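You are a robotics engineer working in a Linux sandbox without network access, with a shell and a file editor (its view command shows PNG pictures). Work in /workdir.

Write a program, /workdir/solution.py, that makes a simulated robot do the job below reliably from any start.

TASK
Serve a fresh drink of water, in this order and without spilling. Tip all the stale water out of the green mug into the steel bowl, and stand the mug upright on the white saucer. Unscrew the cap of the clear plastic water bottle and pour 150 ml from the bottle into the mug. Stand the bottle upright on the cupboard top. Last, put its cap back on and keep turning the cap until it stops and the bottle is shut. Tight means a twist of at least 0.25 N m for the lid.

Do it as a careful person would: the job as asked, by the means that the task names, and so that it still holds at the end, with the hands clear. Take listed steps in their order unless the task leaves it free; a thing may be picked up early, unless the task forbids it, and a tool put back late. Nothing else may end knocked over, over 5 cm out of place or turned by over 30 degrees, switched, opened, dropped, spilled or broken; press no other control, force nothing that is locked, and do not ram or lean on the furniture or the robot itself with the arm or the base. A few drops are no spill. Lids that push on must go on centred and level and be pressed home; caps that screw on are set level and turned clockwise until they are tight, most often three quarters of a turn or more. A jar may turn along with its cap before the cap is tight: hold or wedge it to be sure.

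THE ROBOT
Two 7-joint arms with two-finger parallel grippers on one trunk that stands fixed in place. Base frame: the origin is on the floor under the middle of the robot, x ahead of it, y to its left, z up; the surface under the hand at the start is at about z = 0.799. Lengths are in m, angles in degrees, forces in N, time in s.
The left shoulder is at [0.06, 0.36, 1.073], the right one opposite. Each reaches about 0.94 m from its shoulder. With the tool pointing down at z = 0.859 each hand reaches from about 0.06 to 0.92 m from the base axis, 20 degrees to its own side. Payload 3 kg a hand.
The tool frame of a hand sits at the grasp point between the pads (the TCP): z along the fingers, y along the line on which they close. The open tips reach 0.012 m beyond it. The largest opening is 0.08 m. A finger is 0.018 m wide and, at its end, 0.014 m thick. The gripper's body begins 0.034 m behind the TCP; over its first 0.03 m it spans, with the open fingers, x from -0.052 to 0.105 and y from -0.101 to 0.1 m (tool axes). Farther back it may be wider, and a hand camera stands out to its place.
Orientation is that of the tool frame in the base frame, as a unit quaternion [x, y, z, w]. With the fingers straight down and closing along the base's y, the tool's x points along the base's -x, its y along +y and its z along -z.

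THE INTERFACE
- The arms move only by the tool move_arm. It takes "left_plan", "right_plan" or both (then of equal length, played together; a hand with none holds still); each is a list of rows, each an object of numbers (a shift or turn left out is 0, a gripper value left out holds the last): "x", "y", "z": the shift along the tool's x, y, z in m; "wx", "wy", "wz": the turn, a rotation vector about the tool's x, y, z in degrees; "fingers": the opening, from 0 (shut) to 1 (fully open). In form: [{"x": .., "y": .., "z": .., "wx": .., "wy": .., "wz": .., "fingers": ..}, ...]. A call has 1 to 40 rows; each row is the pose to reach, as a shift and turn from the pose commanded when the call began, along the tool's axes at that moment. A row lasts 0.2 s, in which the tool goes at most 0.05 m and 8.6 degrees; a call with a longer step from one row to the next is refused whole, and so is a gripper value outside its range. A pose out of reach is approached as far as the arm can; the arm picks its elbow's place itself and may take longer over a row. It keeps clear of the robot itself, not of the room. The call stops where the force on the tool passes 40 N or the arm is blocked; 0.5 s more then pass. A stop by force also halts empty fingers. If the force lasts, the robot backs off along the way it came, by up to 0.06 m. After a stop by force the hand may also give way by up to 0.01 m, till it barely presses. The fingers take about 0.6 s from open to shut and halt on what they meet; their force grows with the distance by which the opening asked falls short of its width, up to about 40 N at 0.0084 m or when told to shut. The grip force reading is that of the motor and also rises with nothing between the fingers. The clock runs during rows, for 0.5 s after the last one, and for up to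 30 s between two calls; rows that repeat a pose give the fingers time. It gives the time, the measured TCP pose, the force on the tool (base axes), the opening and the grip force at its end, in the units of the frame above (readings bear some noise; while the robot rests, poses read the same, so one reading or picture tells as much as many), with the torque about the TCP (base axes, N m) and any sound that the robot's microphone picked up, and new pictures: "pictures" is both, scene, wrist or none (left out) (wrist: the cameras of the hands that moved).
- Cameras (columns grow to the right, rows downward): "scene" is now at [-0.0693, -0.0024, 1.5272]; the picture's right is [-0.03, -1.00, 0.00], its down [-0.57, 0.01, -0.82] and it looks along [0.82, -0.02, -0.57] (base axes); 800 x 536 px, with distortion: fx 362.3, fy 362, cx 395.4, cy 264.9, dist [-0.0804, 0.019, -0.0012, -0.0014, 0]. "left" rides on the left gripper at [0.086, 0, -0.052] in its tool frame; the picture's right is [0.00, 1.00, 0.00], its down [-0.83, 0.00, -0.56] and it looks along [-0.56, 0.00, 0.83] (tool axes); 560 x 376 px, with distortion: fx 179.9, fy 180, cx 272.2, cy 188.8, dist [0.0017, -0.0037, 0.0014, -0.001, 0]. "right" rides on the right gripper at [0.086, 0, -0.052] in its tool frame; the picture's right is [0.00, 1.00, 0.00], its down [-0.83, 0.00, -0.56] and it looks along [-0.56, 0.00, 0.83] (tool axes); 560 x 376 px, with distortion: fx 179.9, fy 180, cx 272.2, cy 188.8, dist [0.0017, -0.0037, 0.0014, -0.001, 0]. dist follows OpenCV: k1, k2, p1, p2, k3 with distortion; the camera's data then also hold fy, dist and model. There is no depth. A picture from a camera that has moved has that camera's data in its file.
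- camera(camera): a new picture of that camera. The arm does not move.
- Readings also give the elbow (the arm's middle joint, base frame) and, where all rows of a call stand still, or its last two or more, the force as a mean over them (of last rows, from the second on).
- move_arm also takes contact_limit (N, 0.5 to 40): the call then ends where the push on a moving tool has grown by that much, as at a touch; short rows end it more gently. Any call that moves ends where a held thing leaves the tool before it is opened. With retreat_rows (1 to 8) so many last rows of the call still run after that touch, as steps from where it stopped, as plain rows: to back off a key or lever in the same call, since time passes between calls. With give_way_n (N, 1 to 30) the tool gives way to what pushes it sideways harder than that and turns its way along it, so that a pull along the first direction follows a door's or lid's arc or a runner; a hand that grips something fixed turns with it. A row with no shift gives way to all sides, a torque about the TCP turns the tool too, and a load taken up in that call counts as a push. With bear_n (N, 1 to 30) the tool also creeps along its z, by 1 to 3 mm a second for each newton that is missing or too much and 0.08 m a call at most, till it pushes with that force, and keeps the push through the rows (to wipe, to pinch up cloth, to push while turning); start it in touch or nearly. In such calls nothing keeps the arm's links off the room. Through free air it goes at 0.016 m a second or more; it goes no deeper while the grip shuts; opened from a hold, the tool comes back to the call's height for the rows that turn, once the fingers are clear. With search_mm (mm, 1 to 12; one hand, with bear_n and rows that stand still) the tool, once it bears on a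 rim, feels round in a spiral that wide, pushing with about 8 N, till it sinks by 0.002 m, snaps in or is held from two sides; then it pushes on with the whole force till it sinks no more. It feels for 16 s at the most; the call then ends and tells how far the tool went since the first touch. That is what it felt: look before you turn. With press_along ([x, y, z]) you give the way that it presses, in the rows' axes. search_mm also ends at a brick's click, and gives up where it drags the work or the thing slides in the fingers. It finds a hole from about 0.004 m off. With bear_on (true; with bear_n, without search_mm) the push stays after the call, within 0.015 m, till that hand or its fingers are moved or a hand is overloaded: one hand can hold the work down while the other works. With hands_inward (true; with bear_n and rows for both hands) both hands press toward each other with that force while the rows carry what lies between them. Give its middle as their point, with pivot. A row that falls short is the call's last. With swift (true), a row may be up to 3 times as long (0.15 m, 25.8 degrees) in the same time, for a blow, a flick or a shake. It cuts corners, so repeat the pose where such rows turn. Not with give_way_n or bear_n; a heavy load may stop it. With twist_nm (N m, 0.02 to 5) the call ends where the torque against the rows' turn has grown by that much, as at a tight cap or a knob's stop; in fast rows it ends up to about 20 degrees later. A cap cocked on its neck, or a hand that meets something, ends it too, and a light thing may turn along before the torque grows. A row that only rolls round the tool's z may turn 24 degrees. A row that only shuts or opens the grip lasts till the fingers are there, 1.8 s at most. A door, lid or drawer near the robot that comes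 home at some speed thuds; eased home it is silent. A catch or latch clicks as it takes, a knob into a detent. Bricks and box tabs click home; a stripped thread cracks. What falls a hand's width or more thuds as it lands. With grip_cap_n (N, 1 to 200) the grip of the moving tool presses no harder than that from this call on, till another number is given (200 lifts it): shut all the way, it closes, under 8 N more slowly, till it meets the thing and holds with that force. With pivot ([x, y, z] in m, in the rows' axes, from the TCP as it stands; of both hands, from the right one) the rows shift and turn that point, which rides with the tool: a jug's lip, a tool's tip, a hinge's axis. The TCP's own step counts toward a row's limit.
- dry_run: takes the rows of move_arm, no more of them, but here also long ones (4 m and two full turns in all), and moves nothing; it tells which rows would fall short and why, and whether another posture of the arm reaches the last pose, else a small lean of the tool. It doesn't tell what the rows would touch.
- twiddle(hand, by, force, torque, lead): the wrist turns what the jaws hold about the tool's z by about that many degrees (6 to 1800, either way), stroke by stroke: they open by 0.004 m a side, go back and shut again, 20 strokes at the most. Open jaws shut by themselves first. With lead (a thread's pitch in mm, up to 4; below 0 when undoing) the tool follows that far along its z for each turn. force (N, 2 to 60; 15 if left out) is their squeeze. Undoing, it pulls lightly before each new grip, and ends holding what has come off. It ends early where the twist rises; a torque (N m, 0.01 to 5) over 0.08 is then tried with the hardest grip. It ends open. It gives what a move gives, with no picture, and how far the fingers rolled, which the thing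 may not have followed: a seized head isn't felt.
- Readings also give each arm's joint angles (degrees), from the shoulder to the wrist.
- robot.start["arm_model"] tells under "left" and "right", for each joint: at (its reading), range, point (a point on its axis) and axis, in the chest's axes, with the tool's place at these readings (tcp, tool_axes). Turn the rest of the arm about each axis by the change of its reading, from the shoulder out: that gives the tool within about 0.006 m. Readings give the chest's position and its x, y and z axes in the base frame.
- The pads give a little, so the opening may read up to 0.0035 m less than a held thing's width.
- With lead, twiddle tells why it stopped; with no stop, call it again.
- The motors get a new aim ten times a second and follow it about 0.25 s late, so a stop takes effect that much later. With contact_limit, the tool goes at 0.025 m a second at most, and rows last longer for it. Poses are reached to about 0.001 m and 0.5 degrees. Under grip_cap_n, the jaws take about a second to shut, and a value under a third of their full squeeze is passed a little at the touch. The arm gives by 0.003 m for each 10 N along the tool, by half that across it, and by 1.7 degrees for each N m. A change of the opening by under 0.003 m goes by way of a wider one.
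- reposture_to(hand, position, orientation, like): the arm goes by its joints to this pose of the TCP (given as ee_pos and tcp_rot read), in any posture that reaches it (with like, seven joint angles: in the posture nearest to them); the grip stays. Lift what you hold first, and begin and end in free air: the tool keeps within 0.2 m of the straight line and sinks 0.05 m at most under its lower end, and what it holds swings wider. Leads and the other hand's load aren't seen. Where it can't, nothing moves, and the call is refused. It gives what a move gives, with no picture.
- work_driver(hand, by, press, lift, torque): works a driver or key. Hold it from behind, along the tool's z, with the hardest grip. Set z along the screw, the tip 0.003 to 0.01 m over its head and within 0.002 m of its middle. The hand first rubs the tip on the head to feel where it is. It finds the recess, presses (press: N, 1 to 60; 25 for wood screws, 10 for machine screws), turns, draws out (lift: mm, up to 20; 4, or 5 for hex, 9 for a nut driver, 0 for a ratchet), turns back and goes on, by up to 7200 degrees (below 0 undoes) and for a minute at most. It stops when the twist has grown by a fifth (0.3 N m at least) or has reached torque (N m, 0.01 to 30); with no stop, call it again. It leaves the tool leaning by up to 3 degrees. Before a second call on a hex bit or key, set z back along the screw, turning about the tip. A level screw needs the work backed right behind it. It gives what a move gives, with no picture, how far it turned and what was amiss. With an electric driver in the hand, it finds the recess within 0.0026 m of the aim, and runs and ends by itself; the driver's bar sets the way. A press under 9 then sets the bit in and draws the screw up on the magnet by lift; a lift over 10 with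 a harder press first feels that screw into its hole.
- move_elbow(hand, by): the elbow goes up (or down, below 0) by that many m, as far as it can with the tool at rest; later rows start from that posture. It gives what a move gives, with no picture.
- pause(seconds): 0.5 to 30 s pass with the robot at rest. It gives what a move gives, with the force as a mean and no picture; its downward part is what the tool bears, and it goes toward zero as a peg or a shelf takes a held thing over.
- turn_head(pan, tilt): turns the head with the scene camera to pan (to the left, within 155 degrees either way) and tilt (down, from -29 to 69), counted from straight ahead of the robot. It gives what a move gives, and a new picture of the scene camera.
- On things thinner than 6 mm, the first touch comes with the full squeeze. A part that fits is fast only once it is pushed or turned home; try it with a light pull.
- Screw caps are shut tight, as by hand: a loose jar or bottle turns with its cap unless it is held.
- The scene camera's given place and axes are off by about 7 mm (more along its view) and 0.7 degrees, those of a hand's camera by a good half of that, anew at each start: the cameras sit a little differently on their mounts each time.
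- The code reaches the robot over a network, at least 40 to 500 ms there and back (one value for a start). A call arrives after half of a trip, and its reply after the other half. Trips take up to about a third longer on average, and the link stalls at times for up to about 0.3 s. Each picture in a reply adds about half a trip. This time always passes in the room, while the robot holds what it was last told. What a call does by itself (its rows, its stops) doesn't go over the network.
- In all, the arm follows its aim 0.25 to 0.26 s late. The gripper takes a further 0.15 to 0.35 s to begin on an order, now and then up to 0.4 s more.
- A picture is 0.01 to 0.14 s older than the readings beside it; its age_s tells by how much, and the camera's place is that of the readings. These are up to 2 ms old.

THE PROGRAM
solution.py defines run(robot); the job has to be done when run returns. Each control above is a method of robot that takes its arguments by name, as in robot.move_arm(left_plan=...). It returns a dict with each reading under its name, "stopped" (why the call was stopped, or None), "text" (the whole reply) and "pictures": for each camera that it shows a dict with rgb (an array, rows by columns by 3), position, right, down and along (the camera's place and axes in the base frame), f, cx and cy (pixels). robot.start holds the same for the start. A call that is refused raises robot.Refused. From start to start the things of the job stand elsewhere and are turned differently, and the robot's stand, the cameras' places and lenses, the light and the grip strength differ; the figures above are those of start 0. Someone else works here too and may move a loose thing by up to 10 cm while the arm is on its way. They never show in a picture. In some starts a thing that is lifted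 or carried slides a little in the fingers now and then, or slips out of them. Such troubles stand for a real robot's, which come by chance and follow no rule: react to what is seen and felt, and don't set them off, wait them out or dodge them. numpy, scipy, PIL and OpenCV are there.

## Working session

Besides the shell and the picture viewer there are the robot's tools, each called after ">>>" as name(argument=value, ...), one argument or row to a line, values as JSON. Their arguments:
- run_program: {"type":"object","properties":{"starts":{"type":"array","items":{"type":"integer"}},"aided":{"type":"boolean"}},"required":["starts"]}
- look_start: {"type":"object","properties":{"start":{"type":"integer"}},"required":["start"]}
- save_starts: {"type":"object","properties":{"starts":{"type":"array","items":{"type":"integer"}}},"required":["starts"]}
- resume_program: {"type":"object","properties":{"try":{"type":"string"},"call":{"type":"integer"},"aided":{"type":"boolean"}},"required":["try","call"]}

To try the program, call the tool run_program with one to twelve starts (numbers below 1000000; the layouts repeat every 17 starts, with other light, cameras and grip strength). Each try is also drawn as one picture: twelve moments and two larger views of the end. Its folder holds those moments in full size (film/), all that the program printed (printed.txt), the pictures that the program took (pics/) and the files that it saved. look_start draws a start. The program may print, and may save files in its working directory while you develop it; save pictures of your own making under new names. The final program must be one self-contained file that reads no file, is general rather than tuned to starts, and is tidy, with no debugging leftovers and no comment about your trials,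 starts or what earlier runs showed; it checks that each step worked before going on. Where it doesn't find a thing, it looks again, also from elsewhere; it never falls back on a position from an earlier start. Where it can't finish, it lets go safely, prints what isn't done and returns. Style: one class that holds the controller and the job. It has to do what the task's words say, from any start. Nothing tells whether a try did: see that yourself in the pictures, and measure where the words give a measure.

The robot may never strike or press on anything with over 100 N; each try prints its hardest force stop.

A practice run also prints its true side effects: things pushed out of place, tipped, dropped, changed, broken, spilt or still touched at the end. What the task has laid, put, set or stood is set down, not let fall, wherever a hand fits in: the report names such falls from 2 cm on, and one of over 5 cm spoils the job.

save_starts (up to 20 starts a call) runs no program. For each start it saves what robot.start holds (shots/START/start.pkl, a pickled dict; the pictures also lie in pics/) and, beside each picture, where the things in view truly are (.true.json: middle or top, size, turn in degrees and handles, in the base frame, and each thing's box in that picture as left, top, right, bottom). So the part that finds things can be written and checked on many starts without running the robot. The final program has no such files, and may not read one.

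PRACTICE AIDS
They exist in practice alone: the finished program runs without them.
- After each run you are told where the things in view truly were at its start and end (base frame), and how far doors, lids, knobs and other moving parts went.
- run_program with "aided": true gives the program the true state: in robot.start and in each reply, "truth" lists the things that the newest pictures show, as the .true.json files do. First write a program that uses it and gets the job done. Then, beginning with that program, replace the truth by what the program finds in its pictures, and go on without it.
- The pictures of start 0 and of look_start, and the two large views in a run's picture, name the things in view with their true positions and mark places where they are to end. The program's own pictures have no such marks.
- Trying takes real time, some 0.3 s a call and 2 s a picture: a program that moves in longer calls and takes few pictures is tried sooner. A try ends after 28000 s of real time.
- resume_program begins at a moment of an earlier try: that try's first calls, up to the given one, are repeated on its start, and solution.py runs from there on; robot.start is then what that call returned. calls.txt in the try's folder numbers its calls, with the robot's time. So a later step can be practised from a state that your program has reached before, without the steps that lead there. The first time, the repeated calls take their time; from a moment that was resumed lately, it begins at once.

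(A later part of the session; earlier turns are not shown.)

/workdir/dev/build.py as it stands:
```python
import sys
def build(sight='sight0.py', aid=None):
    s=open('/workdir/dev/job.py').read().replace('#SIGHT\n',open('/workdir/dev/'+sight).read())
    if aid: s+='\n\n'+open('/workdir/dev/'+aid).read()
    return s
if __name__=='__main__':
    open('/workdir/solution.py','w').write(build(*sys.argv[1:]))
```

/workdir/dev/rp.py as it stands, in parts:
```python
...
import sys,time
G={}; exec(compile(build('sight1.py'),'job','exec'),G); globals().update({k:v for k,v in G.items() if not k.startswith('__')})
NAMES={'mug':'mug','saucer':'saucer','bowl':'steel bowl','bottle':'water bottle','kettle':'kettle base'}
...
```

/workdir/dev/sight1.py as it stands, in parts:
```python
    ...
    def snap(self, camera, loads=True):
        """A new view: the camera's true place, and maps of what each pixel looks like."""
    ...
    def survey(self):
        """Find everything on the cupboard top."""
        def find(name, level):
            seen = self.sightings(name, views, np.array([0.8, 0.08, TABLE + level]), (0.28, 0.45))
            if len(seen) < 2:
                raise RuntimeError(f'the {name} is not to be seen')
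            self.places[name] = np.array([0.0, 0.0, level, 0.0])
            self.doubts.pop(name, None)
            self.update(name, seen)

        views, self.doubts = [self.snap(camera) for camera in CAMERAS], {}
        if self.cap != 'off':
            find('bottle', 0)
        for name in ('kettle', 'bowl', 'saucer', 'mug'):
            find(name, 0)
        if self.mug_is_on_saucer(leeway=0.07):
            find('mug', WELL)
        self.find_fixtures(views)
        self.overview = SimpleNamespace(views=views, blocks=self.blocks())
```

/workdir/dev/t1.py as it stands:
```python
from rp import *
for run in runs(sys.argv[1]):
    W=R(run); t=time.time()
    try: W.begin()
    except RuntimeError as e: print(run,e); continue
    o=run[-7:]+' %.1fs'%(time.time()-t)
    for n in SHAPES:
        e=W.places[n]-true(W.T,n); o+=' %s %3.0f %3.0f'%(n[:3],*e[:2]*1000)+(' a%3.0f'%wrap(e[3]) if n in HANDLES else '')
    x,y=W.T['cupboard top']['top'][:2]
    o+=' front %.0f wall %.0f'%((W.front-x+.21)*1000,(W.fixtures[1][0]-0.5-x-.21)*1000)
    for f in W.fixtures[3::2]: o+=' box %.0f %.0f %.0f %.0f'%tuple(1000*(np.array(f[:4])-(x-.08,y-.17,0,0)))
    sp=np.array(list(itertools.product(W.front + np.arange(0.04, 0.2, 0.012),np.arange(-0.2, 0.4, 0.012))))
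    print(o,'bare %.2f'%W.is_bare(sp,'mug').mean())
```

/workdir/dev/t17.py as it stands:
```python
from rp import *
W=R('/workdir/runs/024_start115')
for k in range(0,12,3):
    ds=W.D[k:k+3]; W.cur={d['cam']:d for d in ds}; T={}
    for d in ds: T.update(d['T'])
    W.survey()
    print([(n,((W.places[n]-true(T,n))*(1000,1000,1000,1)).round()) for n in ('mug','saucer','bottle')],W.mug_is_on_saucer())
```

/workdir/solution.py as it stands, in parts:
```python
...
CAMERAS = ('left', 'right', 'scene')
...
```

>>> run_program(
  starts=[115,96],
  aided=true,
)

```text
start 115: the program ran to its end; ended at 932 s after 392 calls; force stops 0; side effects: mug is still touched; picture: runs/025_start115/film.png
truly, at the start (base frame, m): mug middle [0.692, 0.008, 0.847], turned 47.0 degrees; steel bowl middle [0.91, -0.056, 0.835], turned -165.0 degrees; saucer middle [0.667, -0.206, 0.81], turned 180.0 degrees; water bottle middle [0.607, 0.159, 0.906], turned 10.0 degrees; cupboard top top [0.791, -0.2, 0.8], turned -90.0 degrees; lid middle [0.607, 0.159, 1.01], turned 10.0 degrees; kettle lid middle [0.832, 0.244, 1.015], turned to -0.0 degrees (shut 0.0, open 82.0); box lid middle [0.711, -0.37, 0.897], turned -90.0 degrees
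truly, at the end (base frame, m): mug middle [0.652, -0.06, 0.848], turned 19.0 degrees; steel bowl middle [0.91, -0.056, 0.835], turned -165.0 degrees; saucer middle [0.667, -0.206, 0.81], turned -180.0 degrees; water bottle middle [0.645, 0.065, 0.906], turned 22.0 degrees; cupboard top top [0.791, -0.2, 0.8], turned -90.0 degrees; lid middle [0.645, 0.065, 1.01], turned 122.0 degrees; kettle lid middle [0.832, 0.244, 1.015], turned to -0.0 degrees (shut 0.0, open 82.0); kettle switch middle [0.735, 0.192, 0.838], turned to 0.0 degrees (shut 0.0, open 14.0); box lid middle [0.711, -0.37, 0.897], turned -90.0 degrees; gift box middle [0.711, -0.37, 0.848], turned -90.0 degrees; kettle middle [0.831, 0.216, 0.914], turned -90.0 degrees; dial middle [0.921, -0.26, 0.848], turned to 0.0 degrees (shut 0.0, open 355.0); kitchen timer middle [0.921, -0.26, 0.817], turned -90.0 degrees; kettle base middle [0.831, 0.248, 0.811], turned -90.0 degrees; tongs middle [0.844, -0.395, 0.815], turned -90.0 degrees; kettle base plug middle [1.008, 0.34, 0.94], turned -90.0 degrees
truly, parts that move: kettle lid turns from 0 (shut) to 82 (open) degrees: -0 at the start, -0 to -0 on the way, -0 at the end; dial turns from 0 (shut) to 355 (open) degrees: 0 at the start, 0 to 0 on the way, 0 at the end; kettle switch turns from 0 (shut) to 14 (open) degrees: 0 at the start, 0 to 0 on the way, 0 at the end; left cupboard door turns from 0 (shut) to 108 (open) degrees: 0 at the start, 0 to 0 on the way, 0 at the end; surface cleaner bottle trigger turns from 0 (shut) to 20 (open) degrees: -0 at the start, -0 to -0 on the way, -0 at the end
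survey 6.7 [ 6.81e-01 -7.00e-03  0.00e+00  4.80e+01] [ 0.666 -0.208  0.     0.   ]
empty mug right 2.9368749999999997
Trouble: the bottle has slid too far in the fingers
survey 299.2 [ 6.69e-01 -2.22e-01  6.00e-03 -5.40e+01] [ 0.666 -0.208  0.     0.   ]
By its weight, the bottle has given 144 ml.
survey 776.3 [ 6.69e-01 -2.18e-01  6.00e-03  1.80e+01] [ 0.666 -0.208  0.     0.   ]
job ended at 776.3
full mug right 4.3803125000000005 ml 147.13939857288491
probe the mug did not come to stand

start 96: the program ran to its end; ended at 918 s after 361 calls; force stops 0; side effects: none; picture: runs/025_start96/film.png
truly, at the start (base frame, m): mug middle [0.627, 0.046, 0.847], turned 14.0 degrees; steel bowl middle [0.879, 0.02, 0.835], turned -176.0 degrees; saucer middle [0.691, -0.108, 0.81], turned -90.0 degrees; water bottle middle [0.641, 0.29, 0.906], turned 92.0 degrees; cupboard top top [0.791, -0.1, 0.8], turned -90.0 degrees; lid middle [0.641, 0.29, 1.01], turned 92.0 degrees; box lid middle [0.711, -0.27, 0.897], turned -90.0 degrees; kettle lid middle [0.832, 0.344, 1.015], turned to -0.0 degrees (shut 0.0, open 82.0); gift box middle [0.711, -0.27, 0.848], turned -90.0 degrees; kettle switch middle [0.735, 0.292, 0.838], turned to 0.0 degrees (shut 0.0, open 14.0)
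truly, at the end (base frame, m): mug middle [0.633, 0.213, 0.847], turned -11.0 degrees; steel bowl middle [0.879, 0.02, 0.835], turned -176.0 degrees; saucer middle [0.691, -0.108, 0.81], turned -90.0 degrees; water bottle middle [0.646, 0.062, 0.906], turned 84.0 degrees; cupboard top top [0.791, -0.1, 0.8], turned -90.0 degrees; lid middle [0.646, 0.062, 1.01], turned -177.0 degrees; kettle lid middle [0.832, 0.344, 1.015], turned to -0.0 degrees (shut 0.0, open 82.0)
truly, parts that move: kettle lid turns from 0 (shut) to 82 (open) degrees: -0 at the start, -0 to -0 on the way, -0 at the end; kettle switch turns from 0 (shut) to 14 (open) degrees: 0 at the start, 0 to 0 on the way, 0 at the end; dial turns from 0 (shut) to 355 (open) degrees: 0 at the start, 0 to 0 on the way, 0 at the end; left cupboard door turns from 0 (shut) to 108 (open) degrees: 0 at the start, 0 to 0 on the way, 0 at the end; surface cleaner bottle trigger turns from 0 (shut) to 20 (open) degrees: -0 at the start, -0 to -0 on the way, -0 at the end
survey 9.2 [ 0.61   0.044  0.    15.   ] [ 0.69  -0.105  0.     0.   ]
empty mug right 2.94125
By its weight, the bottle has given 145 ml.
survey 741.1 [ 6.92e-01 -1.06e-01  6.00e-03 -1.20e+01] [ 0.688 -0.104  0.     0.   ]
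job ended at 741.1
full mug right 4.379999999999999 ml 146.66156982670734
```

```bash
cd /workdir/dev; export OMP_NUM_THREADS=1; python3 - <<'E'
s=open('sight1.py').read()
s=s.replace('''            self.places[name] = np.array([0.0, 0.0, level, 0.0])
            self.doubts.pop(name, None)
''','''            self.places[name] = np.r_[0, 0, level, self.places.get(name, np.zeros(4))[3]]
''')
s=s.replace('''        views, self.doubts = [self.snap(camera) for camera in CAMERAS], {}
''','''        views = [self.snap(camera) for camera in CAMERAS]
        self.doubts = dict.fromkeys(self.doubts, np.eye(2))
''')
open('sight1.py','w').write(s)
E
python3 t17.py; python3 t1.py 014; python3 t1.py 013;  python3 fake.py q 3 7 12; python3 build.py sight1.py; cp ../solution.py good_v5.py; awk 'length>120' ../solution.py; python3 -m pyflakes ../solution.py; sed -n 788,812p ../solution.py
```

```text
[('mug', array([  2., -12.,  -1.,   2.])), ('saucer', array([-1., -2.,  0.,  0.])), ('bottle', array([ 0., -4.,  0.,  0.]))] True
[('mug', array([ 3., -1., -1., -1.])), ('saucer', array([-0., -1.,  0.,  0.])), ('bottle', array([ 1., -3.,  0.,  0.]))] True
[('mug', array([ 1., -9., -1., -1.])), ('saucer', array([-1., -2.,  0.,  0.])), ('bottle', array([ 2., -2.,  0.,  0.]))] True
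[('mug', array([ 1.,  1., -1., -1.])), ('saucer', array([-1., -2.,  0.,  0.])), ('bottle', array([ 0., -5.,  0.,  0.]))] True
start42 1.4s mug  -1   3 a  0 bot  -0   0 bow   0   2 sau   0   1 ket  -0   1 a  6 front 1 wall 17 box -1 -8 66 76 bare 1.00
start47 1.3s mug   1   1 a  1 bot  -1  -2 bow   1   1 sau   0  -1 ket  -2  -1 a  6 front -3 wall 17 box -1 -12 66 78 bare 1.00
start50 1.3s mug  -1   0 a  1 bot  -0  -1 bow  -1   1 sau   0   0 ket  -0  -2 a  6 front 1 wall 17 box 3 -10 66 78 bare 1.00
start51 1.3s mug  -3  -0 a  3 bot  -1  -2 bow  -2   0 sau  -1  -1 ket  -1  -1 a 12 front 1 wall 17 box 1 0 64 70 bare 1.00
start52 1.4s mug   3   0 a -2 bot   2   1 bow   2   0 sau   3   0 ket   2  -1 a  0 front 5 wall 21 box 5 -8 68 76 bare 1.00
start53 1.4s mug   1   4 a  1 bot   0   2 bow   3   8 sau   3   3 ket  -0   3 a  0 front 1 wall 21 box 7 0 66 68 bare 1.00
start54 1.7s mug   2   1 a -1 bot  -0   0 bow   0   2 sau  -1   0 ket  -0   0 a  3 front 1 wall 17 box 3 -6 66 74 bare 1.00
start55 2.4s mug  -1   1 a -1 bot   1  -0 bow   2  -0 sau   2   0 ket  -1   1 a  0 front 1 wall 21 box 1 -10 68 78 bare 1.00
start56 2.4s mug  -4   0 a  0 bot  -2   1 bow  -2  -1 sau  -3   1 ket  -2  -2 a  0 front -3 wall 13 box -7 -12 68 80 bare 1.00
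start57 2.4s mug   3   1 a  1 bot  -0  -0 bow   2  -1 sau   2   0 ket   1  -2 a -3 front 1 wall 21 box 3 2 66 68 bare 1.00
start58 2.3s mug  -4   3 a  0 bot  -2   3 bow  -1   3 sau  -1   3 ket  -3   1 a  0 front 1 wall 17 box -3 -6 64 74 bare 1.00
3 ok cpu 3 sim 568 ml 144 margin 12 [0.1, 0.05] 1 ['eight, the bottle has given 150 ml.']
7 ok cpu 10 sim 606 ml 149 margin 8 [0.25, 0.05] 1 ['eight, the bottle has given 153 ml.']
12 ok cpu 4 sim 604 ml 148 margin 6 [0.1, 0.05] 1 ['eight, the bottle has given 150 ml.']
        return ((np.array(wood) > 0.3).any(0) | known).mean(1) > 0.75

    def survey(self):
        """Find everything on the cupboard top."""
        def find(name, level):
            seen = self.sightings(name, views, np.array([0.8, 0.08, TABLE + level]), (0.28, 0.45))
            if len(seen) < 2:
                raise RuntimeError(f'the {name} is not to be seen')
            self.places[name] = np.r_[0, 0, level, self.places.get(name, np.zeros(4))[3]]
            self.update(name, seen)

        views = [self.snap(camera) for camera in CAMERAS]
        self.doubts = dict.fromkeys(self.doubts, np.eye(2))
        if self.cap != 'off':
            find('bottle', 0)
        for name in ('kettle', 'bowl', 'saucer', 'mug'):
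            find(name, 0)
        if self.mug_is_on_saucer(leeway=0.07):
            find('mug', WELL)
        self.find_fixtures(views)
        self.overview = SimpleNamespace(views=views, blocks=self.blocks())

    # ------------------------------------------------------ taking and putting

    def plan_take(self, hand, name, grip, opening, heading, onward):
Traceback (most recent call last):
  File "/workdir/dev/t1.py", line 3, in <module>
    W=R(run); t=time.time()
  File "/workdir/dev/rp.py", line 16, in __init__
    super().__init__(SimpleNamespace(start=pickle.load(open(run+'/start.pkl','rb')))); s.D=[load(f) for f in pics(run)]; s.cur={}
                                                       ~~~~^^^^^^^^^^^^^^^^^^^^^^^
FileNotFoundError: [Errno 2] No such file or directory: '/workdir/runs/013_start47/start.pkl'
python3.13: No module named pyflakes
```

>>> run_program(
  starts=[124,125,126,127,128,129,130,131,132,133,134,135],
)

```text
start 124: the program ran to its end; ended at 752 s after 310 calls; force stops 0; side effects: none; picture: runs/026_start124/film.png
truly, at the start (base frame, m): mug middle [0.702, 0.0, 0.847], turned 180.0 degrees; steel bowl middle [0.934, 0.052, 0.835], turned -4.0 degrees; saucer middle [0.691, -0.158, 0.81], turned -90.0 degrees; water bottle middle [0.657, 0.119, 0.906], turned 54.0 degrees; cupboard top top [0.791, -0.15, 0.8], turned -90.0 degrees; lid middle [0.657, 0.119, 1.01], turned 54.0 degrees; kettle lid middle [0.832, 0.294, 1.015], turned to -0.0 degrees (shut 0.0, open 82.0); kettle switch middle [0.735, 0.242, 0.838], turned to 0.0 degrees (shut 0.0, open 14.0); box lid middle [0.711, -0.32, 0.897], turned -90.0 degrees
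truly, at the end (base frame, m): mug middle [0.706, -0.149, 0.854], turned 27.0 degrees; steel bowl middle [0.934, 0.052, 0.835], turned -4.0 degrees; saucer middle [0.691, -0.158, 0.81], turned -90.0 degrees; water bottle middle [0.646, 0.076, 0.906], turned 56.0 degrees; cupboard top top [0.791, -0.15, 0.8], turned -90.0 degrees; kettle lid middle [0.832, 0.294, 1.015], turned to -0.0 degrees (shut 0.0, open 82.0); box lid middle [0.711, -0.32, 0.897], turned -90.0 degrees; lid middle [0.646, 0.076, 1.01], turned 163.0 degrees; gift box middle [0.711, -0.32, 0.848], turned -90.0 degrees; kettle middle [0.831, 0.266, 0.914], turned -90.0 degrees; kettle switch middle [0.735, 0.242, 0.838], turned to 0.0 degrees (shut 0.0, open 14.0); kettle base plug middle [1.008, 0.39, 0.94], turned -90.0 degrees; dial middle [0.921, -0.21, 0.848], turned to 0.0 degrees (shut 0.0, open 355.0); tongs middle [0.844, -0.345, 0.815], turned -90.0 degrees
truly, parts that move: kettle lid turns from 0 (shut) to 82 (open) degrees: -0 at the start, -0 to -0 on the way, -0 at the end; kettle switch turns from 0 (shut) to 14 (open) degrees: 0 at the start, 0 to 0 on the way, 0 at the end; dial turns from 0 (shut) to 355 (open) degrees: 0 at the start, 0 to 0 on the way, 0 at the end; surface cleaner bottle trigger turns from 0 (shut) to 20 (open) degrees: -0 at the start, -0 to -0 on the way, -0 at the end; left cupboard door turns from 0 (shut) to 108 (open) degrees: 0 at the start, 0 to 0 on the way, 0 at the end
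Trouble: the mug cannot be brought where it is needed
Trouble: the mug still cannot be gripped from the side
By its weight, the bottle has given 144 ml.

start 125: the program ran to its end; ended at 602 s after 257 calls; force stops 0; side effects: none; picture: runs/026_start125/film.png
truly, at the start (base frame, m): mug middle [0.609, 0.262, 0.847], turned 95.0 degrees; steel bowl middle [0.864, 0.054, 0.835], turned 92.0 degrees; saucer middle [0.656, 0.031, 0.81], turned -119.0 degrees; water bottle middle [0.619, 0.402, 0.906], turned 132.0 degrees; cupboard top top [0.791, -0.1, 0.8], turned -90.0 degrees; lid middle [0.619, 0.402, 1.01], turned 132.0 degrees; box lid middle [0.711, -0.27, 0.897], turned -90.0 degrees
truly, at the end (base frame, m): mug middle [0.67, 0.04, 0.854], turned 34.0 degrees; steel bowl middle [0.864, 0.054, 0.835], turned 92.0 degrees; saucer middle [0.656, 0.031, 0.81], turned -119.0 degrees; water bottle middle [0.624, 0.167, 0.906], turned 117.0 degrees; cupboard top top [0.791, -0.1, 0.8], turned -90.0 degrees; kettle lid middle [0.832, 0.344, 1.015], turned to -0.0 degrees (shut 0.0, open 82.0); box lid middle [0.711, -0.27, 0.897], turned -90.0 degrees; surface cleaner bottle trigger middle [0.911, -0.564, 1.025], turned to -0.0 degrees (shut 0.0, open 20.0); lid middle [0.624, 0.167, 1.01], turned 136.0 degrees; kettle middle [0.831, 0.316, 0.914], turned -90.0 degrees; gift box middle [0.711, -0.27, 0.848], turned -90.0 degrees; kettle base plug middle [1.008, 0.44, 0.94], turned -90.0 degrees; kettle switch middle [0.735, 0.292, 0.838], turned to 0.0 degrees (shut 0.0, open 14.0); tongs middle [0.844, -0.295, 0.815], turned -90.0 degrees; kettle base middle [0.831, 0.348, 0.811], turned -90.0 degrees; sponge middle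 [0.911, -0.43, 0.816]
truly, parts that move: dial turns from 0 (shut) to 355 (open) degrees: 0 at the start, 0 to 0 on the way, 0 at the end; kettle lid turns from 0 (shut) to 82 (open) degrees: -0 at the start, -0 to -0 on the way, -0 at the end; kettle switch turns from 0 (shut) to 14 (open) degrees: 0 at the start, 0 to 0 on the way, 0 at the end; left cupboard door turns from 0 (shut) to 108 (open) degrees: 0 at the start, 0 to 0 on the way, 0 at the end; surface cleaner bottle trigger turns from 0 (shut) to 20 (open) degrees: -0 at the start, -0 to -0 on the way, -0 at the end
By its weight, the bottle has given 148 ml.

start 126: the program ran to its end; ended at 684 s after 276 calls; force stops 0; side effects: none; picture: runs/026_start126/film.png
truly, at the start (base frame, m): mug middle [0.643, 0.202, 0.847], turned 171.0 degrees; steel bowl middle [0.911, -0.002, 0.835], turned -56.0 degrees; saucer middle [0.657, -0.133, 0.81], turned 180.0 degrees; water bottle middle [0.615, 0.096, 0.906], turned 160.0 degrees; cupboard top top [0.791, -0.15, 0.8], turned -90.0 degrees; lid middle [0.615, 0.096, 1.01], turned 160.0 degrees; kettle lid middle [0.832, 0.294, 1.015], turned to -0.0 degrees (shut 0.0, open 82.0); box lid middle [0.711, -0.32, 0.897], turned -90.0 degrees; kettle switch middle [0.735, 0.242, 0.838], turned to 0.0 degrees (shut 0.0, open 14.0); kettle middle [0.831, 0.266, 0.914], turned -90.0 degrees; gift box middle [0.711, -0.32, 0.848], turned -90.0 degrees
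truly, at the end (base frame, m): mug middle [0.675, -0.128, 0.854], turned 18.0 degrees; steel bowl middle [0.911, -0.002, 0.835], turned -56.0 degrees; saucer middle [0.657, -0.133, 0.81], turned 180.0 degrees; water bottle middle [0.649, 0.062, 0.906], turned 159.0 degrees; cupboard top top [0.791, -0.15, 0.8], turned -90.0 degrees; kettle lid middle [0.832, 0.294, 1.015], turned to -0.0 degrees (shut 0.0, open 82.0); box lid middle [0.711, -0.32, 0.897], turned -90.0 degrees; gift box middle [0.711, -0.32, 0.848], turned -90.0 degrees; surface cleaner bottle trigger middle [0.911, -0.614, 1.025], turned to -0.0 degrees (shut 0.0, open 20.0); kettle middle [0.831, 0.266, 0.914], turned -90.0 degrees; kettle base plug middle [1.008, 0.39, 0.94], turned -90.0 degrees; tongs middle [0.844, -0.345, 0.815], turned -90.0 degrees; kettle switch middle [0.735, 0.242, 0.838], turned to 0.0 degrees (shut 0.0, open 14.0); dial middle [0.921, -0.21, 0.848], turned to 0.0 degrees (shut 0.0, open 355.0); kettle base middle [0.831, 0.298, 0.811], turned -90.0 degrees; lid middle [0.649, 0.062, 1.01], turned -114.0 degrees
truly, parts that move: kettle lid turns from 0 (shut) to 82 (open) degrees: -0 at the start, -0 to -0 on the way, -0 at the end; kettle switch turns from 0 (shut) to 14 (open) degrees: 0 at the start, 0 to 0 on the way, 0 at the end; dial turns from 0 (shut) to 355 (open) degrees: 0 at the start, 0 to 0 on the way, 0 at the end; left cupboard door turns from 0 (shut) to 108 (open) degrees: 0 at the start, 0 to 0 on the way, 0 at the end; surface cleaner bottle trigger turns from 0 (shut) to 20 (open) degrees: -0 at the start, -0 to -0 on the way, -0 at the end
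By its weight, the bottle has given 146 ml.

start 127: the program ran to its end; ended at 855 s after 295 calls; force stops 0; side effects: none; picture: runs/026_start127/film.png
truly, at the start (base frame, m): mug middle [0.666, 0.012, 0.847], turned 144.0 degrees; steel bowl middle [0.917, -0.027, 0.835], turned -139.0 degrees; saucer middle [0.691, -0.158, 0.81], turned -90.0 degrees; water bottle middle [0.625, 0.348, 0.906], turned -17.0 degrees; cupboard top top [0.791, -0.15, 0.8], turned -90.0 degrees; lid middle [0.625, 0.348, 1.01], turned -18.0 degrees; kettle lid middle [0.832, 0.295, 1.015], turned to -0.0 degrees (shut 0.0, open 82.0); box lid middle [0.711, -0.32, 0.897], turned -90.0 degrees; kettle switch middle [0.734, 0.242, 0.838], turned to 0.0 degrees (shut 0.0, open 14.0); kettle middle [0.831, 0.267, 0.914], turned -90.0 degrees; gift box middle [0.711, -0.32, 0.848], turned -90.0 degrees; kettle base middle [0.831, 0.298, 0.811], turned -90.0 degrees
truly, at the end (base frame, m): mug middle [0.707, -0.152, 0.854], turned 14.0 degrees; steel bowl middle [0.917, -0.027, 0.835], turned -139.0 degrees; saucer middle [0.691, -0.158, 0.81], turned -90.0 degrees; water bottle middle [0.646, 0.064, 0.906], turned -35.0 degrees; cupboard top top [0.791, -0.15, 0.8], turned -90.0 degrees; kettle lid middle [0.832, 0.295, 1.015], turned to -0.0 degrees (shut 0.0, open 82.0); box lid middle [0.711, -0.32, 0.897], turned -90.0 degrees; gift box middle [0.711, -0.32, 0.848], turned -90.0 degrees; surface cleaner bottle trigger middle [0.911, -0.613, 1.025], turned to -0.0 degrees (shut 0.0, open 20.0); kettle middle [0.831, 0.267, 0.914], turned -90.0 degrees; kettle base plug middle [1.008, 0.39, 0.94], turned -90.0 degrees; tongs middle [0.845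, -0.345, 0.815], turned -90.0 degrees; kettle switch middle [0.734, 0.242, 0.838], turned to 0.0 degrees (shut 0.0, open 14.0); dial middle [0.921, -0.21, 0.848], turned to 0.0 degrees (shut 0.0, open 355.0); kettle base middle [0.831, 0.298, 0.811], turned -90.0 degrees; lid middle [0.646, 0.064, 1.01], turned 74.0 degrees
truly, parts that move: kettle lid turns from 0 (shut) to 82 (open) degrees: -0 at the start, -0 to -0 on the way, -0 at the end; kettle switch turns from 0 (shut) to 14 (open) degrees: 0 at the start, 0 to 0 on the way, 0 at the end; dial turns from 0 (shut) to 355 (open) degrees: 0 at the start, 0 to 0 on the way, 0 at the end; left cupboard door turns from 0 (shut) to 108 (open) degrees: 0 at the start, 0 to 0 on the way, 0 at the end; surface cleaner bottle trigger turns from 0 (shut) to 20 (open) degrees: -0 at the start, -0 to -0 on the way, -0 at the end
By its weight, the bottle has given 161 ml.

start 128: the program ran to its end; ended at 732 s after 293 calls; force stops 0; side effects: none; picture: runs/026_start128/film.png
truly, at the start (base frame, m): mug middle [0.889, -0.114, 0.847], turned 4.0 degrees; steel bowl middle [0.868, 0.042, 0.835], turned -78.0 degrees; saucer middle [0.741, -0.158, 0.81], turned -90.0 degrees; water bottle middle [0.667, 0.197, 0.906], turned -103.0 degrees; cupboard top top [0.841, -0.15, 0.8], turned -90.0 degrees; lid middle [0.667, 0.197, 1.01], turned -103.0 degrees; box lid middle [0.761, -0.32, 0.897], turned -90.0 degrees; kettle lid middle [0.882, 0.295, 1.015], turned to -0.0 degrees (shut 0.0, open 82.0); gift box middle [0.761, -0.32, 0.848], turned -90.0 degrees; kettle switch middle [0.784, 0.242, 0.838], turned to 0.0 degrees (shut 0.0, open 14.0)
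truly, at the end (base frame, m): mug middle [0.757, -0.164, 0.854], turned -17.0 degrees; steel bowl middle [0.868, 0.042, 0.835], turned -78.0 degrees; saucer middle [0.741, -0.158, 0.81], turned -90.0 degrees; water bottle middle [0.695, -0.01, 0.906], turned -127.0 degrees; cupboard top top [0.841, -0.15, 0.8], turned -90.0 degrees; kettle lid middle [0.882, 0.295, 1.015], turned to -0.0 degrees (shut 0.0, open 82.0); box lid middle [0.761, -0.32, 0.897], turned -90.0 degrees; gift box middle [0.761, -0.32, 0.848], turned -90.0 degrees; lid middle [0.695, -0.01, 1.01], turned -25.0 degrees; kettle middle [0.881, 0.267, 0.914], turned -90.0 degrees; surface cleaner bottle trigger middle [0.961, -0.613, 1.025], turned to -0.0 degrees (shut 0.0, open 20.0); tongs middle [0.895, -0.345, 0.815], turned -90.0 degrees; kettle base plug middle [1.058, 0.39, 0.94], turned -90.0 degrees; kettle switch middle [0.784, 0.242, 0.838], turned to 0.0 degrees (shut 0.0, open 14.0)
truly, parts that move: kettle lid turns from 0 (shut) to 82 (open) degrees: -0 at the start, -0 to -0 on the way, -0 at the end; kettle switch turns from 0 (shut) to 14 (open) degrees: 0 at the start, 0 to 0 on the way, 0 at the end; dial turns from 0 (shut) to 355 (open) degrees: 0 at the start, 0 to 0 on the way, 0 at the end; left cupboard door turns from 0 (shut) to 108 (open) degrees: 0 at the start, 0 to 0 on the way, 0 at the end; surface cleaner bottle trigger turns from 0 (shut) to 20 (open) degrees: -0 at the start, -0 to -0 on the way, -0 at the end
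By its weight, the bottle has given 150 ml.

start 129: the program ran to its end; ended at 716 s after 277 calls; force stops 0; side effects: none; picture: runs/026_start129/film.png
truly, at the start (base frame, m): mug middle [0.634, 0.054, 0.847], turned -140.0 degrees; steel bowl middle [0.875, 0.016, 0.835], turned -177.0 degrees; saucer middle [0.647, -0.126, 0.81], turned -172.0 degrees; water bottle middle [0.661, 0.301, 0.906], turned -145.0 degrees; cupboard top top [0.791, -0.15, 0.8], turned -90.0 degrees; lid middle [0.661, 0.301, 1.01], turned -145.0 degrees; box lid middle [0.711, -0.32, 0.897], turned -90.0 degrees; gift box middle [0.711, -0.32, 0.848], turned -90.0 degrees; kettle lid middle [0.832, 0.295, 1.015], turned to -0.0 degrees (shut 0.0, open 82.0); dial middle [0.921, -0.21, 0.848], turned to 0.0 degrees (shut 0.0, open 355.0); tongs middle [0.845, -0.345, 0.815], turned -90.0 degrees; kitchen timer middle [0.921, -0.21, 0.817], turned -90.0 degrees
truly, at the end (base frame, m): mug middle [0.662, -0.139, 0.854], turned -36.0 degrees; steel bowl middle [0.875, 0.016, 0.835], turned -177.0 degrees; saucer middle [0.647, -0.126, 0.81], turned -172.0 degrees; water bottle middle [0.647, 0.076, 0.906], turned -164.0 degrees; cupboard top top [0.791, -0.15, 0.8], turned -90.0 degrees; kettle lid middle [0.832, 0.295, 1.015], turned to -0.0 degrees (shut 0.0, open 82.0); box lid middle [0.711, -0.32, 0.897], turned -90.0 degrees; gift box middle [0.711, -0.32, 0.848], turned -90.0 degrees; surface cleaner bottle trigger middle [0.911, -0.613, 1.025], turned to -0.0 degrees (shut 0.0, open 20.0); kettle middle [0.831, 0.267, 0.914], turned -90.0 degrees; kettle base plug middle [1.008, 0.39, 0.94], turned -90.0 degrees; tongs middle [0.845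, -0.345, 0.815], turned -90.0 degrees; kettle switch middle [0.734, 0.242, 0.838], turned to 0.0 degrees (shut 0.0, open 14.0); dial middle [0.921, -0.21, 0.848], turned to 0.0 degrees (shut 0.0, open 355.0); lid middle [0.647, 0.076, 1.01], turned -55.0 degrees; kettle base middle [0.831, 0.298, 0.811], turned -90.0 degrees
truly, parts that move: kettle lid turns from 0 (shut) to 82 (open) degrees: -0 at the start, -0 to -0 on the way, -0 at the end; dial turns from 0 (shut) to 355 (open) degrees: 0 at the start, 0 to 0 on the way, 0 at the end; kettle switch turns from 0 (shut) to 14 (open) degrees: 0 at the start, 0 to 0 on the way, 0 at the end; left cupboard door turns from 0 (shut) to 108 (open) degrees: 0 at the start, 0 to 0 on the way, 0 at the end; surface cleaner bottle trigger turns from 0 (shut) to 20 (open) degrees: -0 at the start, -0 to -0 on the way, -0 at the end
By its weight, the bottle has given 155 ml.

start 130: the program ran to its end; ended at 636 s after 254 calls; force stops 0; side effects: none; picture: runs/026_start130/film.png
truly, at the start (base frame, m): mug middle [0.627, 0.046, 0.847], turned 14.0 degrees; steel bowl middle [0.879, 0.02, 0.835], turned -176.0 degrees; saucer middle [0.691, -0.108, 0.81], turned -90.0 degrees; water bottle middle [0.641, 0.29, 0.906], turned 92.0 degrees; cupboard top top [0.791, -0.1, 0.8], turned -90.0 degrees; lid middle [0.641, 0.29, 1.01], turned 92.0 degrees; box lid middle [0.711, -0.27, 0.897], turned -90.0 degrees; gift box middle [0.711, -0.27, 0.848], turned -90.0 degrees; kettle lid middle [0.832, 0.344, 1.015], turned to -0.0 degrees (shut 0.0, open 82.0)
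truly, at the end (base frame, m): mug middle [0.709, -0.111, 0.854], turned -5.0 degrees; steel bowl middle [0.879, 0.02, 0.835], turned -176.0 degrees; saucer middle [0.691, -0.108, 0.81], turned -90.0 degrees; water bottle middle [0.648, 0.074, 0.906], turned 78.0 degrees; cupboard top top [0.791, -0.1, 0.8], turned -90.0 degrees; kettle lid middle [0.832, 0.344, 1.015], turned to -0.0 degrees (shut 0.0, open 82.0); box lid middle [0.711, -0.27, 0.897], turned -90.0 degrees; kettle middle [0.831, 0.316, 0.914], turned -90.0 degrees; gift box middle [0.711, -0.27, 0.848], turned -90.0 degrees; kettle base plug middle [1.008, 0.44, 0.94], turned -90.0 degrees; kettle switch middle [0.735, 0.292, 0.838], turned to 0.0 degrees (shut 0.0, open 14.0); tongs middle [0.844, -0.295, 0.815], turned -90.0 degrees; kettle base middle [0.831, 0.348, 0.811], turned -90.0 degrees; lid middle [0.648, 0.074, 1.01], turned -178.0 degrees; sponge middle [0.911, -0.43, 0.816]; dish cloth middle [0.723, -0.532, 0.801]
truly, parts that move: kettle lid turns from 0 (shut) to 82 (open) degrees: -0 at the start, -0 to -0 on the way, -0 at the end; dial turns from 0 (shut) to 355 (open) degrees: 0 at the start, 0 to 0 on the way, 0 at the end; kettle switch turns from 0 (shut) to 14 (open) degrees: 0 at the start, 0 to 0 on the way, 0 at the end; left cupboard door turns from 0 (shut) to 108 (open) degrees: 0 at the start, 0 to 0 on the way, 0 at the end; surface cleaner bottle trigger turns from 0 (shut) to 20 (open) degrees: -0 at the start, -0 to -0 on the way, -0 at the end
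By its weight, the bottle has given 148 ml.

start 131: the program ran to its end; ended at 769 s after 271 calls; force stops 0; side effects: none; picture: runs/026_start131/film.png
truly, at the start (base frame, m): mug middle [0.675, -0.022, 0.847], turned 76.0 degrees; steel bowl middle [0.955, -0.116, 0.835], turned -96.0 degrees; saucer middle [0.769, -0.185, 0.81], turned 84.0 degrees; water bottle middle [0.722, 0.326, 0.906], turned -39.0 degrees; cupboard top top [0.841, -0.2, 0.8], turned -90.0 degrees; lid middle [0.722, 0.326, 1.01], turned -39.0 degrees; kettle lid middle [0.882, 0.244, 1.015], turned to -0.0 degrees (shut 0.0, open 82.0); kettle switch middle [0.785, 0.192, 0.838], turned to 0.0 degrees (shut 0.0, open 14.0); kettle middle [0.881, 0.216, 0.914], turned -90.0 degrees; box lid middle [0.761, -0.37, 0.897], turned -90.0 degrees
truly, at the end (base frame, m): mug middle [0.779, -0.175, 0.854], turned 40.0 degrees; steel bowl middle [0.955, -0.116, 0.835], turned -96.0 degrees; saucer middle [0.769, -0.185, 0.81], turned 84.0 degrees; water bottle middle [0.694, -0.01, 0.906], turned -74.0 degrees; cupboard top top [0.841, -0.2, 0.8], turned -90.0 degrees; box lid middle [0.761, -0.37, 0.897], turned -90.0 degrees; kettle lid middle [0.882, 0.244, 1.015], turned to -0.0 degrees (shut 0.0, open 82.0); gift box middle [0.761, -0.37, 0.848], turned -90.0 degrees; lid middle [0.694, -0.01, 1.01], turned 27.0 degrees; tongs middle [0.894, -0.395, 0.815], turned -90.0 degrees; kettle middle [0.881, 0.216, 0.914], turned -90.0 degrees; kettle base plug middle [1.058, 0.34, 0.94], turned -90.0 degrees; surface cleaner bottle trigger middle [0.961, -0.664, 1.025], turned to -0.0 degrees (shut 0.0, open 20.0); dial middle [0.971, -0.26, 0.848],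 turned to 0.0 degrees (shut 0.0, open 355.0)
truly, parts that move: kettle lid turns from 0 (shut) to 82 (open) degrees: -0 at the start, -0 to -0 on the way, -0 at the end; kettle switch turns from 0 (shut) to 14 (open) degrees: 0 at the start, 0 to 0 on the way, 0 at the end; dial turns from 0 (shut) to 355 (open) degrees: 0 at the start, 0 to 0 on the way, 0 at the end; left cupboard door turns from 0 (shut) to 108 (open) degrees: 0 at the start, 0 to 0 on the way, 0 at the end; surface cleaner bottle trigger turns from 0 (shut) to 20 (open) degrees: -0 at the start, -0 to -0 on the way, -0 at the end
By its weight, the bottle has given 150 ml.

start 132: the program ran to its end; ended at 596 s after 226 calls; force stops 0; side effects: none; picture: runs/026_start132/film.png
truly, at the start (base frame, m): mug middle [0.692, 0.008, 0.847], turned 47.0 degrees; steel bowl middle [0.91, -0.056, 0.835], turned -165.0 degrees; saucer middle [0.667, -0.206, 0.81], turned 180.0 degrees; water bottle middle [0.607, 0.159, 0.906], turned 10.0 degrees; cupboard top top [0.791, -0.2, 0.8], turned -90.0 degrees; lid middle [0.607, 0.159, 1.01], turned 10.0 degrees; kettle lid middle [0.832, 0.244, 1.015], turned to -0.0 degrees (shut 0.0, open 82.0); box lid middle [0.711, -0.37, 0.897], turned -90.0 degrees; kettle middle [0.831, 0.216, 0.914], turned -90.0 degrees; kettle switch middle [0.735, 0.192, 0.838], turned to 0.0 degrees (shut 0.0, open 14.0); gift box middle [0.711, -0.37, 0.848], turned -90.0 degrees; kettle base middle [0.831, 0.248, 0.811], turned -90.0 degrees
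truly, at the end (base frame, m): mug middle [0.683, -0.197, 0.854], turned 27.0 degrees; steel bowl middle [0.91, -0.056, 0.835], turned -165.0 degrees; saucer middle [0.667, -0.206, 0.81], turned 180.0 degrees; water bottle middle [0.647, 0.063, 0.906], turned 10.0 degrees; cupboard top top [0.791, -0.2, 0.8], turned -90.0 degrees; kettle lid middle [0.832, 0.244, 1.015], turned to -0.0 degrees (shut 0.0, open 82.0); box lid middle [0.711, -0.37, 0.897], turned -90.0 degrees; gift box middle [0.711, -0.37, 0.848], turned -90.0 degrees; kettle base plug middle [1.008, 0.34, 0.94], turned -90.0 degrees; tongs middle [0.844, -0.395, 0.815], turned -90.0 degrees; kettle middle [0.831, 0.216, 0.914], turned -90.0 degrees; dial middle [0.921, -0.26, 0.848], turned to 0.0 degrees (shut 0.0, open 355.0); surface cleaner bottle trigger middle [0.911, -0.664, 1.025], turned to -0.0 degrees (shut 0.0, open 20.0); kitchen timer middle [0.921, -0.26, 0.817], turned -90.0 degrees; lid middle [0.647, 0.063, 1.01], turned 119.0 degrees
truly, parts that move: kettle lid turns from 0 (shut) to 82 (open) degrees: -0 at the start, -0 to -0 on the way, -0 at the end; kettle switch turns from 0 (shut) to 14 (open) degrees: 0 at the start, 0 to 0 on the way, 0 at the end; dial turns from 0 (shut) to 355 (open) degrees: 0 at the start, 0 to 0 on the way, 0 at the end; left cupboard door turns from 0 (shut) to 108 (open) degrees: 0 at the start, 0 to 0 on the way, 0 at the end; surface cleaner bottle trigger turns from 0 (shut) to 20 (open) degrees: -0 at the start, -0 to -0 on the way, -0 at the end
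By its weight, the bottle has given 148 ml.

start 133: the program ran to its end; ended at 731 s after 275 calls; force stops 0; side effects: none; picture: runs/026_start133/film.png
truly, at the start (base frame, m): mug middle [0.735, 0.05, 0.847], turned -151.0 degrees; steel bowl middle [0.929, -0.056, 0.835], turned 1.0 degrees; saucer middle [0.689, -0.111, 0.81], turned -8.0 degrees; water bottle middle [0.667, 0.359, 0.906], turned 150.0 degrees; cupboard top top [0.841, -0.15, 0.8], turned -90.0 degrees; lid middle [0.667, 0.359, 1.01], turned 150.0 degrees; box lid middle [0.761, -0.32, 0.897], turned -90.0 degrees; kettle lid middle [0.882, 0.295, 1.015], turned to -0.0 degrees (shut 0.0, open 82.0); gift box middle [0.761, -0.32, 0.848], turned -90.0 degrees; kettle switch middle [0.784, 0.242, 0.838], turned to 0.0 degrees (shut 0.0, open 14.0)
truly, at the end (base frame, m): mug middle [0.703, -0.119, 0.854], turned -31.0 degrees; steel bowl middle [0.929, -0.056, 0.835], turned 1.0 degrees; saucer middle [0.689, -0.111, 0.81], turned -8.0 degrees; water bottle middle [0.682, 0.027, 0.906], turned 134.0 degrees; cupboard top top [0.841, -0.15, 0.8], turned -90.0 degrees; kettle lid middle [0.882, 0.295, 1.015], turned to -0.0 degrees (shut 0.0, open 82.0); box lid middle [0.761, -0.32, 0.897], turned -90.0 degrees; gift box middle [0.761, -0.32, 0.848], turned -90.0 degrees; kettle middle [0.881, 0.267, 0.914], turned -90.0 degrees; surface cleaner bottle trigger middle [0.961, -0.613, 1.025], turned to -0.0 degrees (shut 0.0, open 20.0); lid middle [0.682, 0.027, 1.01], turned -157.0 degrees; tongs middle [0.895, -0.345, 0.815], turned -90.0 degrees; kettle base plug middle [1.058, 0.39, 0.94], turned -90.0 degrees; kettle switch middle [0.784, 0.242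, 0.838], turned to 0.0 degrees (shut 0.0, open 14.0)
truly, parts that move: kettle lid turns from 0 (shut) to 82 (open) degrees: -0 at the start, -0 to -0 on the way, -0 at the end; kettle switch turns from 0 (shut) to 14 (open) degrees: 0 at the start, 0 to 0 on the way, 0 at the end; dial turns from 0 (shut) to 355 (open) degrees: 0 at the start, 0 to 0 on the way, 0 at the end; left cupboard door turns from 0 (shut) to 108 (open) degrees: 0 at the start, 0 to 0 on the way, 0 at the end; surface cleaner bottle trigger turns from 0 (shut) to 20 (open) degrees: -0 at the start, -0 to -0 on the way, -0 at the end
By its weight, the bottle has given 148 ml.

start 134: the program ran to its end; ended at 760 s after 293 calls; force stops 0; side effects: none; picture: runs/026_start134/film.png
truly, at the start (base frame, m): mug middle [0.712, 0.029, 0.847], turned 150.0 degrees; steel bowl middle [0.91, -0.004, 0.835], turned 180.0 degrees; saucer middle [0.691, -0.158, 0.81], turned -90.0 degrees; water bottle middle [0.603, 0.137, 0.906], turned 87.0 degrees; cupboard top top [0.791, -0.15, 0.8], turned -90.0 degrees; lid middle [0.603, 0.137, 1.01], turned 87.0 degrees; box lid middle [0.711, -0.32, 0.897], turned -90.0 degrees; kettle lid middle [0.832, 0.295, 1.015], turned to -0.0 degrees (shut 0.0, open 82.0); kettle switch middle [0.734, 0.242, 0.838], turned to 0.0 degrees (shut 0.0, open 14.0); gift box middle [0.711, -0.32, 0.848], turned -90.0 degrees; kettle middle [0.831, 0.267, 0.914], turned -90.0 degrees
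truly, at the end (base frame, m): mug middle [0.705, -0.152, 0.854], turned 16.0 degrees; steel bowl middle [0.91, -0.004, 0.835], turned 180.0 degrees; saucer middle [0.691, -0.158, 0.81], turned -90.0 degrees; water bottle middle [0.646, 0.061, 0.906], turned 85.0 degrees; cupboard top top [0.791, -0.15, 0.8], turned -90.0 degrees; kettle lid middle [0.832, 0.295, 1.015], turned to -0.0 degrees (shut 0.0, open 82.0); box lid middle [0.711, -0.32, 0.897], turned -90.0 degrees; gift box middle [0.711, -0.32, 0.848], turned -90.0 degrees; surface cleaner bottle trigger middle [0.911, -0.613, 1.025], turned to -0.0 degrees (shut 0.0, open 20.0); kettle middle [0.831, 0.267, 0.914], turned -90.0 degrees; kettle base plug middle [1.008, 0.39, 0.94], turned -90.0 degrees; tongs middle [0.845, -0.345, 0.815], turned -90.0 degrees; kettle switch middle [0.734, 0.242, 0.838], turned to 0.0 degrees (shut 0.0, open 14.0); dial middle [0.921, -0.21, 0.848], turned to 0.0 degrees (shut 0.0, open 355.0); kettle base middle [0.831, 0.298, 0.811], turned -90.0 degrees; lid middle [0.646, 0.061, 1.01], turned -106.0 degrees
truly, parts that move: kettle lid turns from 0 (shut) to 82 (open) degrees: -0 at the start, -0 to -0 on the way, -0 at the end; kettle switch turns from 0 (shut) to 14 (open) degrees: 0 at the start, 0 to 0 on the way, 0 at the end; dial turns from 0 (shut) to 355 (open) degrees: 0 at the start, 0 to 0 on the way, 0 at the end; left cupboard door turns from 0 (shut) to 108 (open) degrees: 0 at the start, 0 to 0 on the way, 0 at the end; surface cleaner bottle trigger turns from 0 (shut) to 20 (open) degrees: -0 at the start, -0 to -0 on the way, -0 at the end
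By its weight, the bottle has given 152 ml.

start 135: the program ran to its end; ended at 674 s after 278 calls; force stops 0; side effects: none; picture: runs/026_start135/film.png
truly, at the start (base frame, m): mug middle [0.642, 0.022, 0.847], turned -88.0 degrees; steel bowl middle [0.926, 0.008, 0.835], turned 59.0 degrees; saucer middle [0.716, -0.136, 0.81], turned 89.0 degrees; water bottle middle [0.622, 0.137, 0.906], turned 177.0 degrees; cupboard top top [0.791, -0.15, 0.8], turned -90.0 degrees; lid middle [0.622, 0.137, 1.01], turned 176.0 degrees; kettle lid middle [0.832, 0.295, 1.015], turned to -0.0 degrees (shut 0.0, open 82.0); box lid middle [0.711, -0.32, 0.897], turned -90.0 degrees; kettle switch middle [0.734, 0.242, 0.838], turned to 0.0 degrees (shut 0.0, open 14.0); kettle middle [0.831, 0.267, 0.914], turned -90.0 degrees; gift box middle [0.711, -0.32, 0.848], turned -90.0 degrees
truly, at the end (base frame, m): mug middle [0.733, -0.148, 0.854], turned -42.0 degrees; steel bowl middle [0.926, 0.008, 0.835], turned 59.0 degrees; saucer middle [0.716, -0.136, 0.81], turned 88.0 degrees; water bottle middle [0.643, 0.075, 0.906], turned 175.0 degrees; cupboard top top [0.791, -0.15, 0.8], turned -90.0 degrees; kettle lid middle [0.832, 0.295, 1.015], turned to -0.0 degrees (shut 0.0, open 82.0); box lid middle [0.711, -0.32, 0.897], turned -90.0 degrees; gift box middle [0.711, -0.32, 0.848], turned -90.0 degrees; surface cleaner bottle trigger middle [0.911, -0.613, 1.025], turned to -0.0 degrees (shut 0.0, open 20.0); kettle middle [0.831, 0.267, 0.914], turned -90.0 degrees; kettle base plug middle [1.008, 0.39, 0.94], turned -90.0 degrees; tongs middle [0.845, -0.345, 0.815], turned -90.0 degrees; kettle switch middle [0.734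, 0.242, 0.838], turned to 0.0 degrees (shut 0.0, open 14.0); dial middle [0.921, -0.21, 0.848], turned to 0.0 degrees (shut 0.0, open 355.0); lid middle [0.643, 0.075, 1.01], turned -138.0 degrees; kettle base middle [0.831, 0.298, 0.811], turned -90.0 degrees
truly, parts that move: kettle lid turns from 0 (shut) to 82 (open) degrees: -0 at the start, -0 to -0 on the way, -0 at the end; kettle switch turns from 0 (shut) to 14 (open) degrees: 0 at the start, 0 to 0 on the way, 0 at the end; dial turns from 0 (shut) to 355 (open) degrees: 0 at the start, 0 to 0 on the way, 0 at the end; left cupboard door turns from 0 (shut) to 108 (open) degrees: 0 at the start, 0 to 0 on the way, 0 at the end; surface cleaner bottle trigger turns from 0 (shut) to 20 (open) degrees: -0 at the start, -0 to -0 on the way, -0 at the end
By its weight, the bottle has given 142 ml.
```

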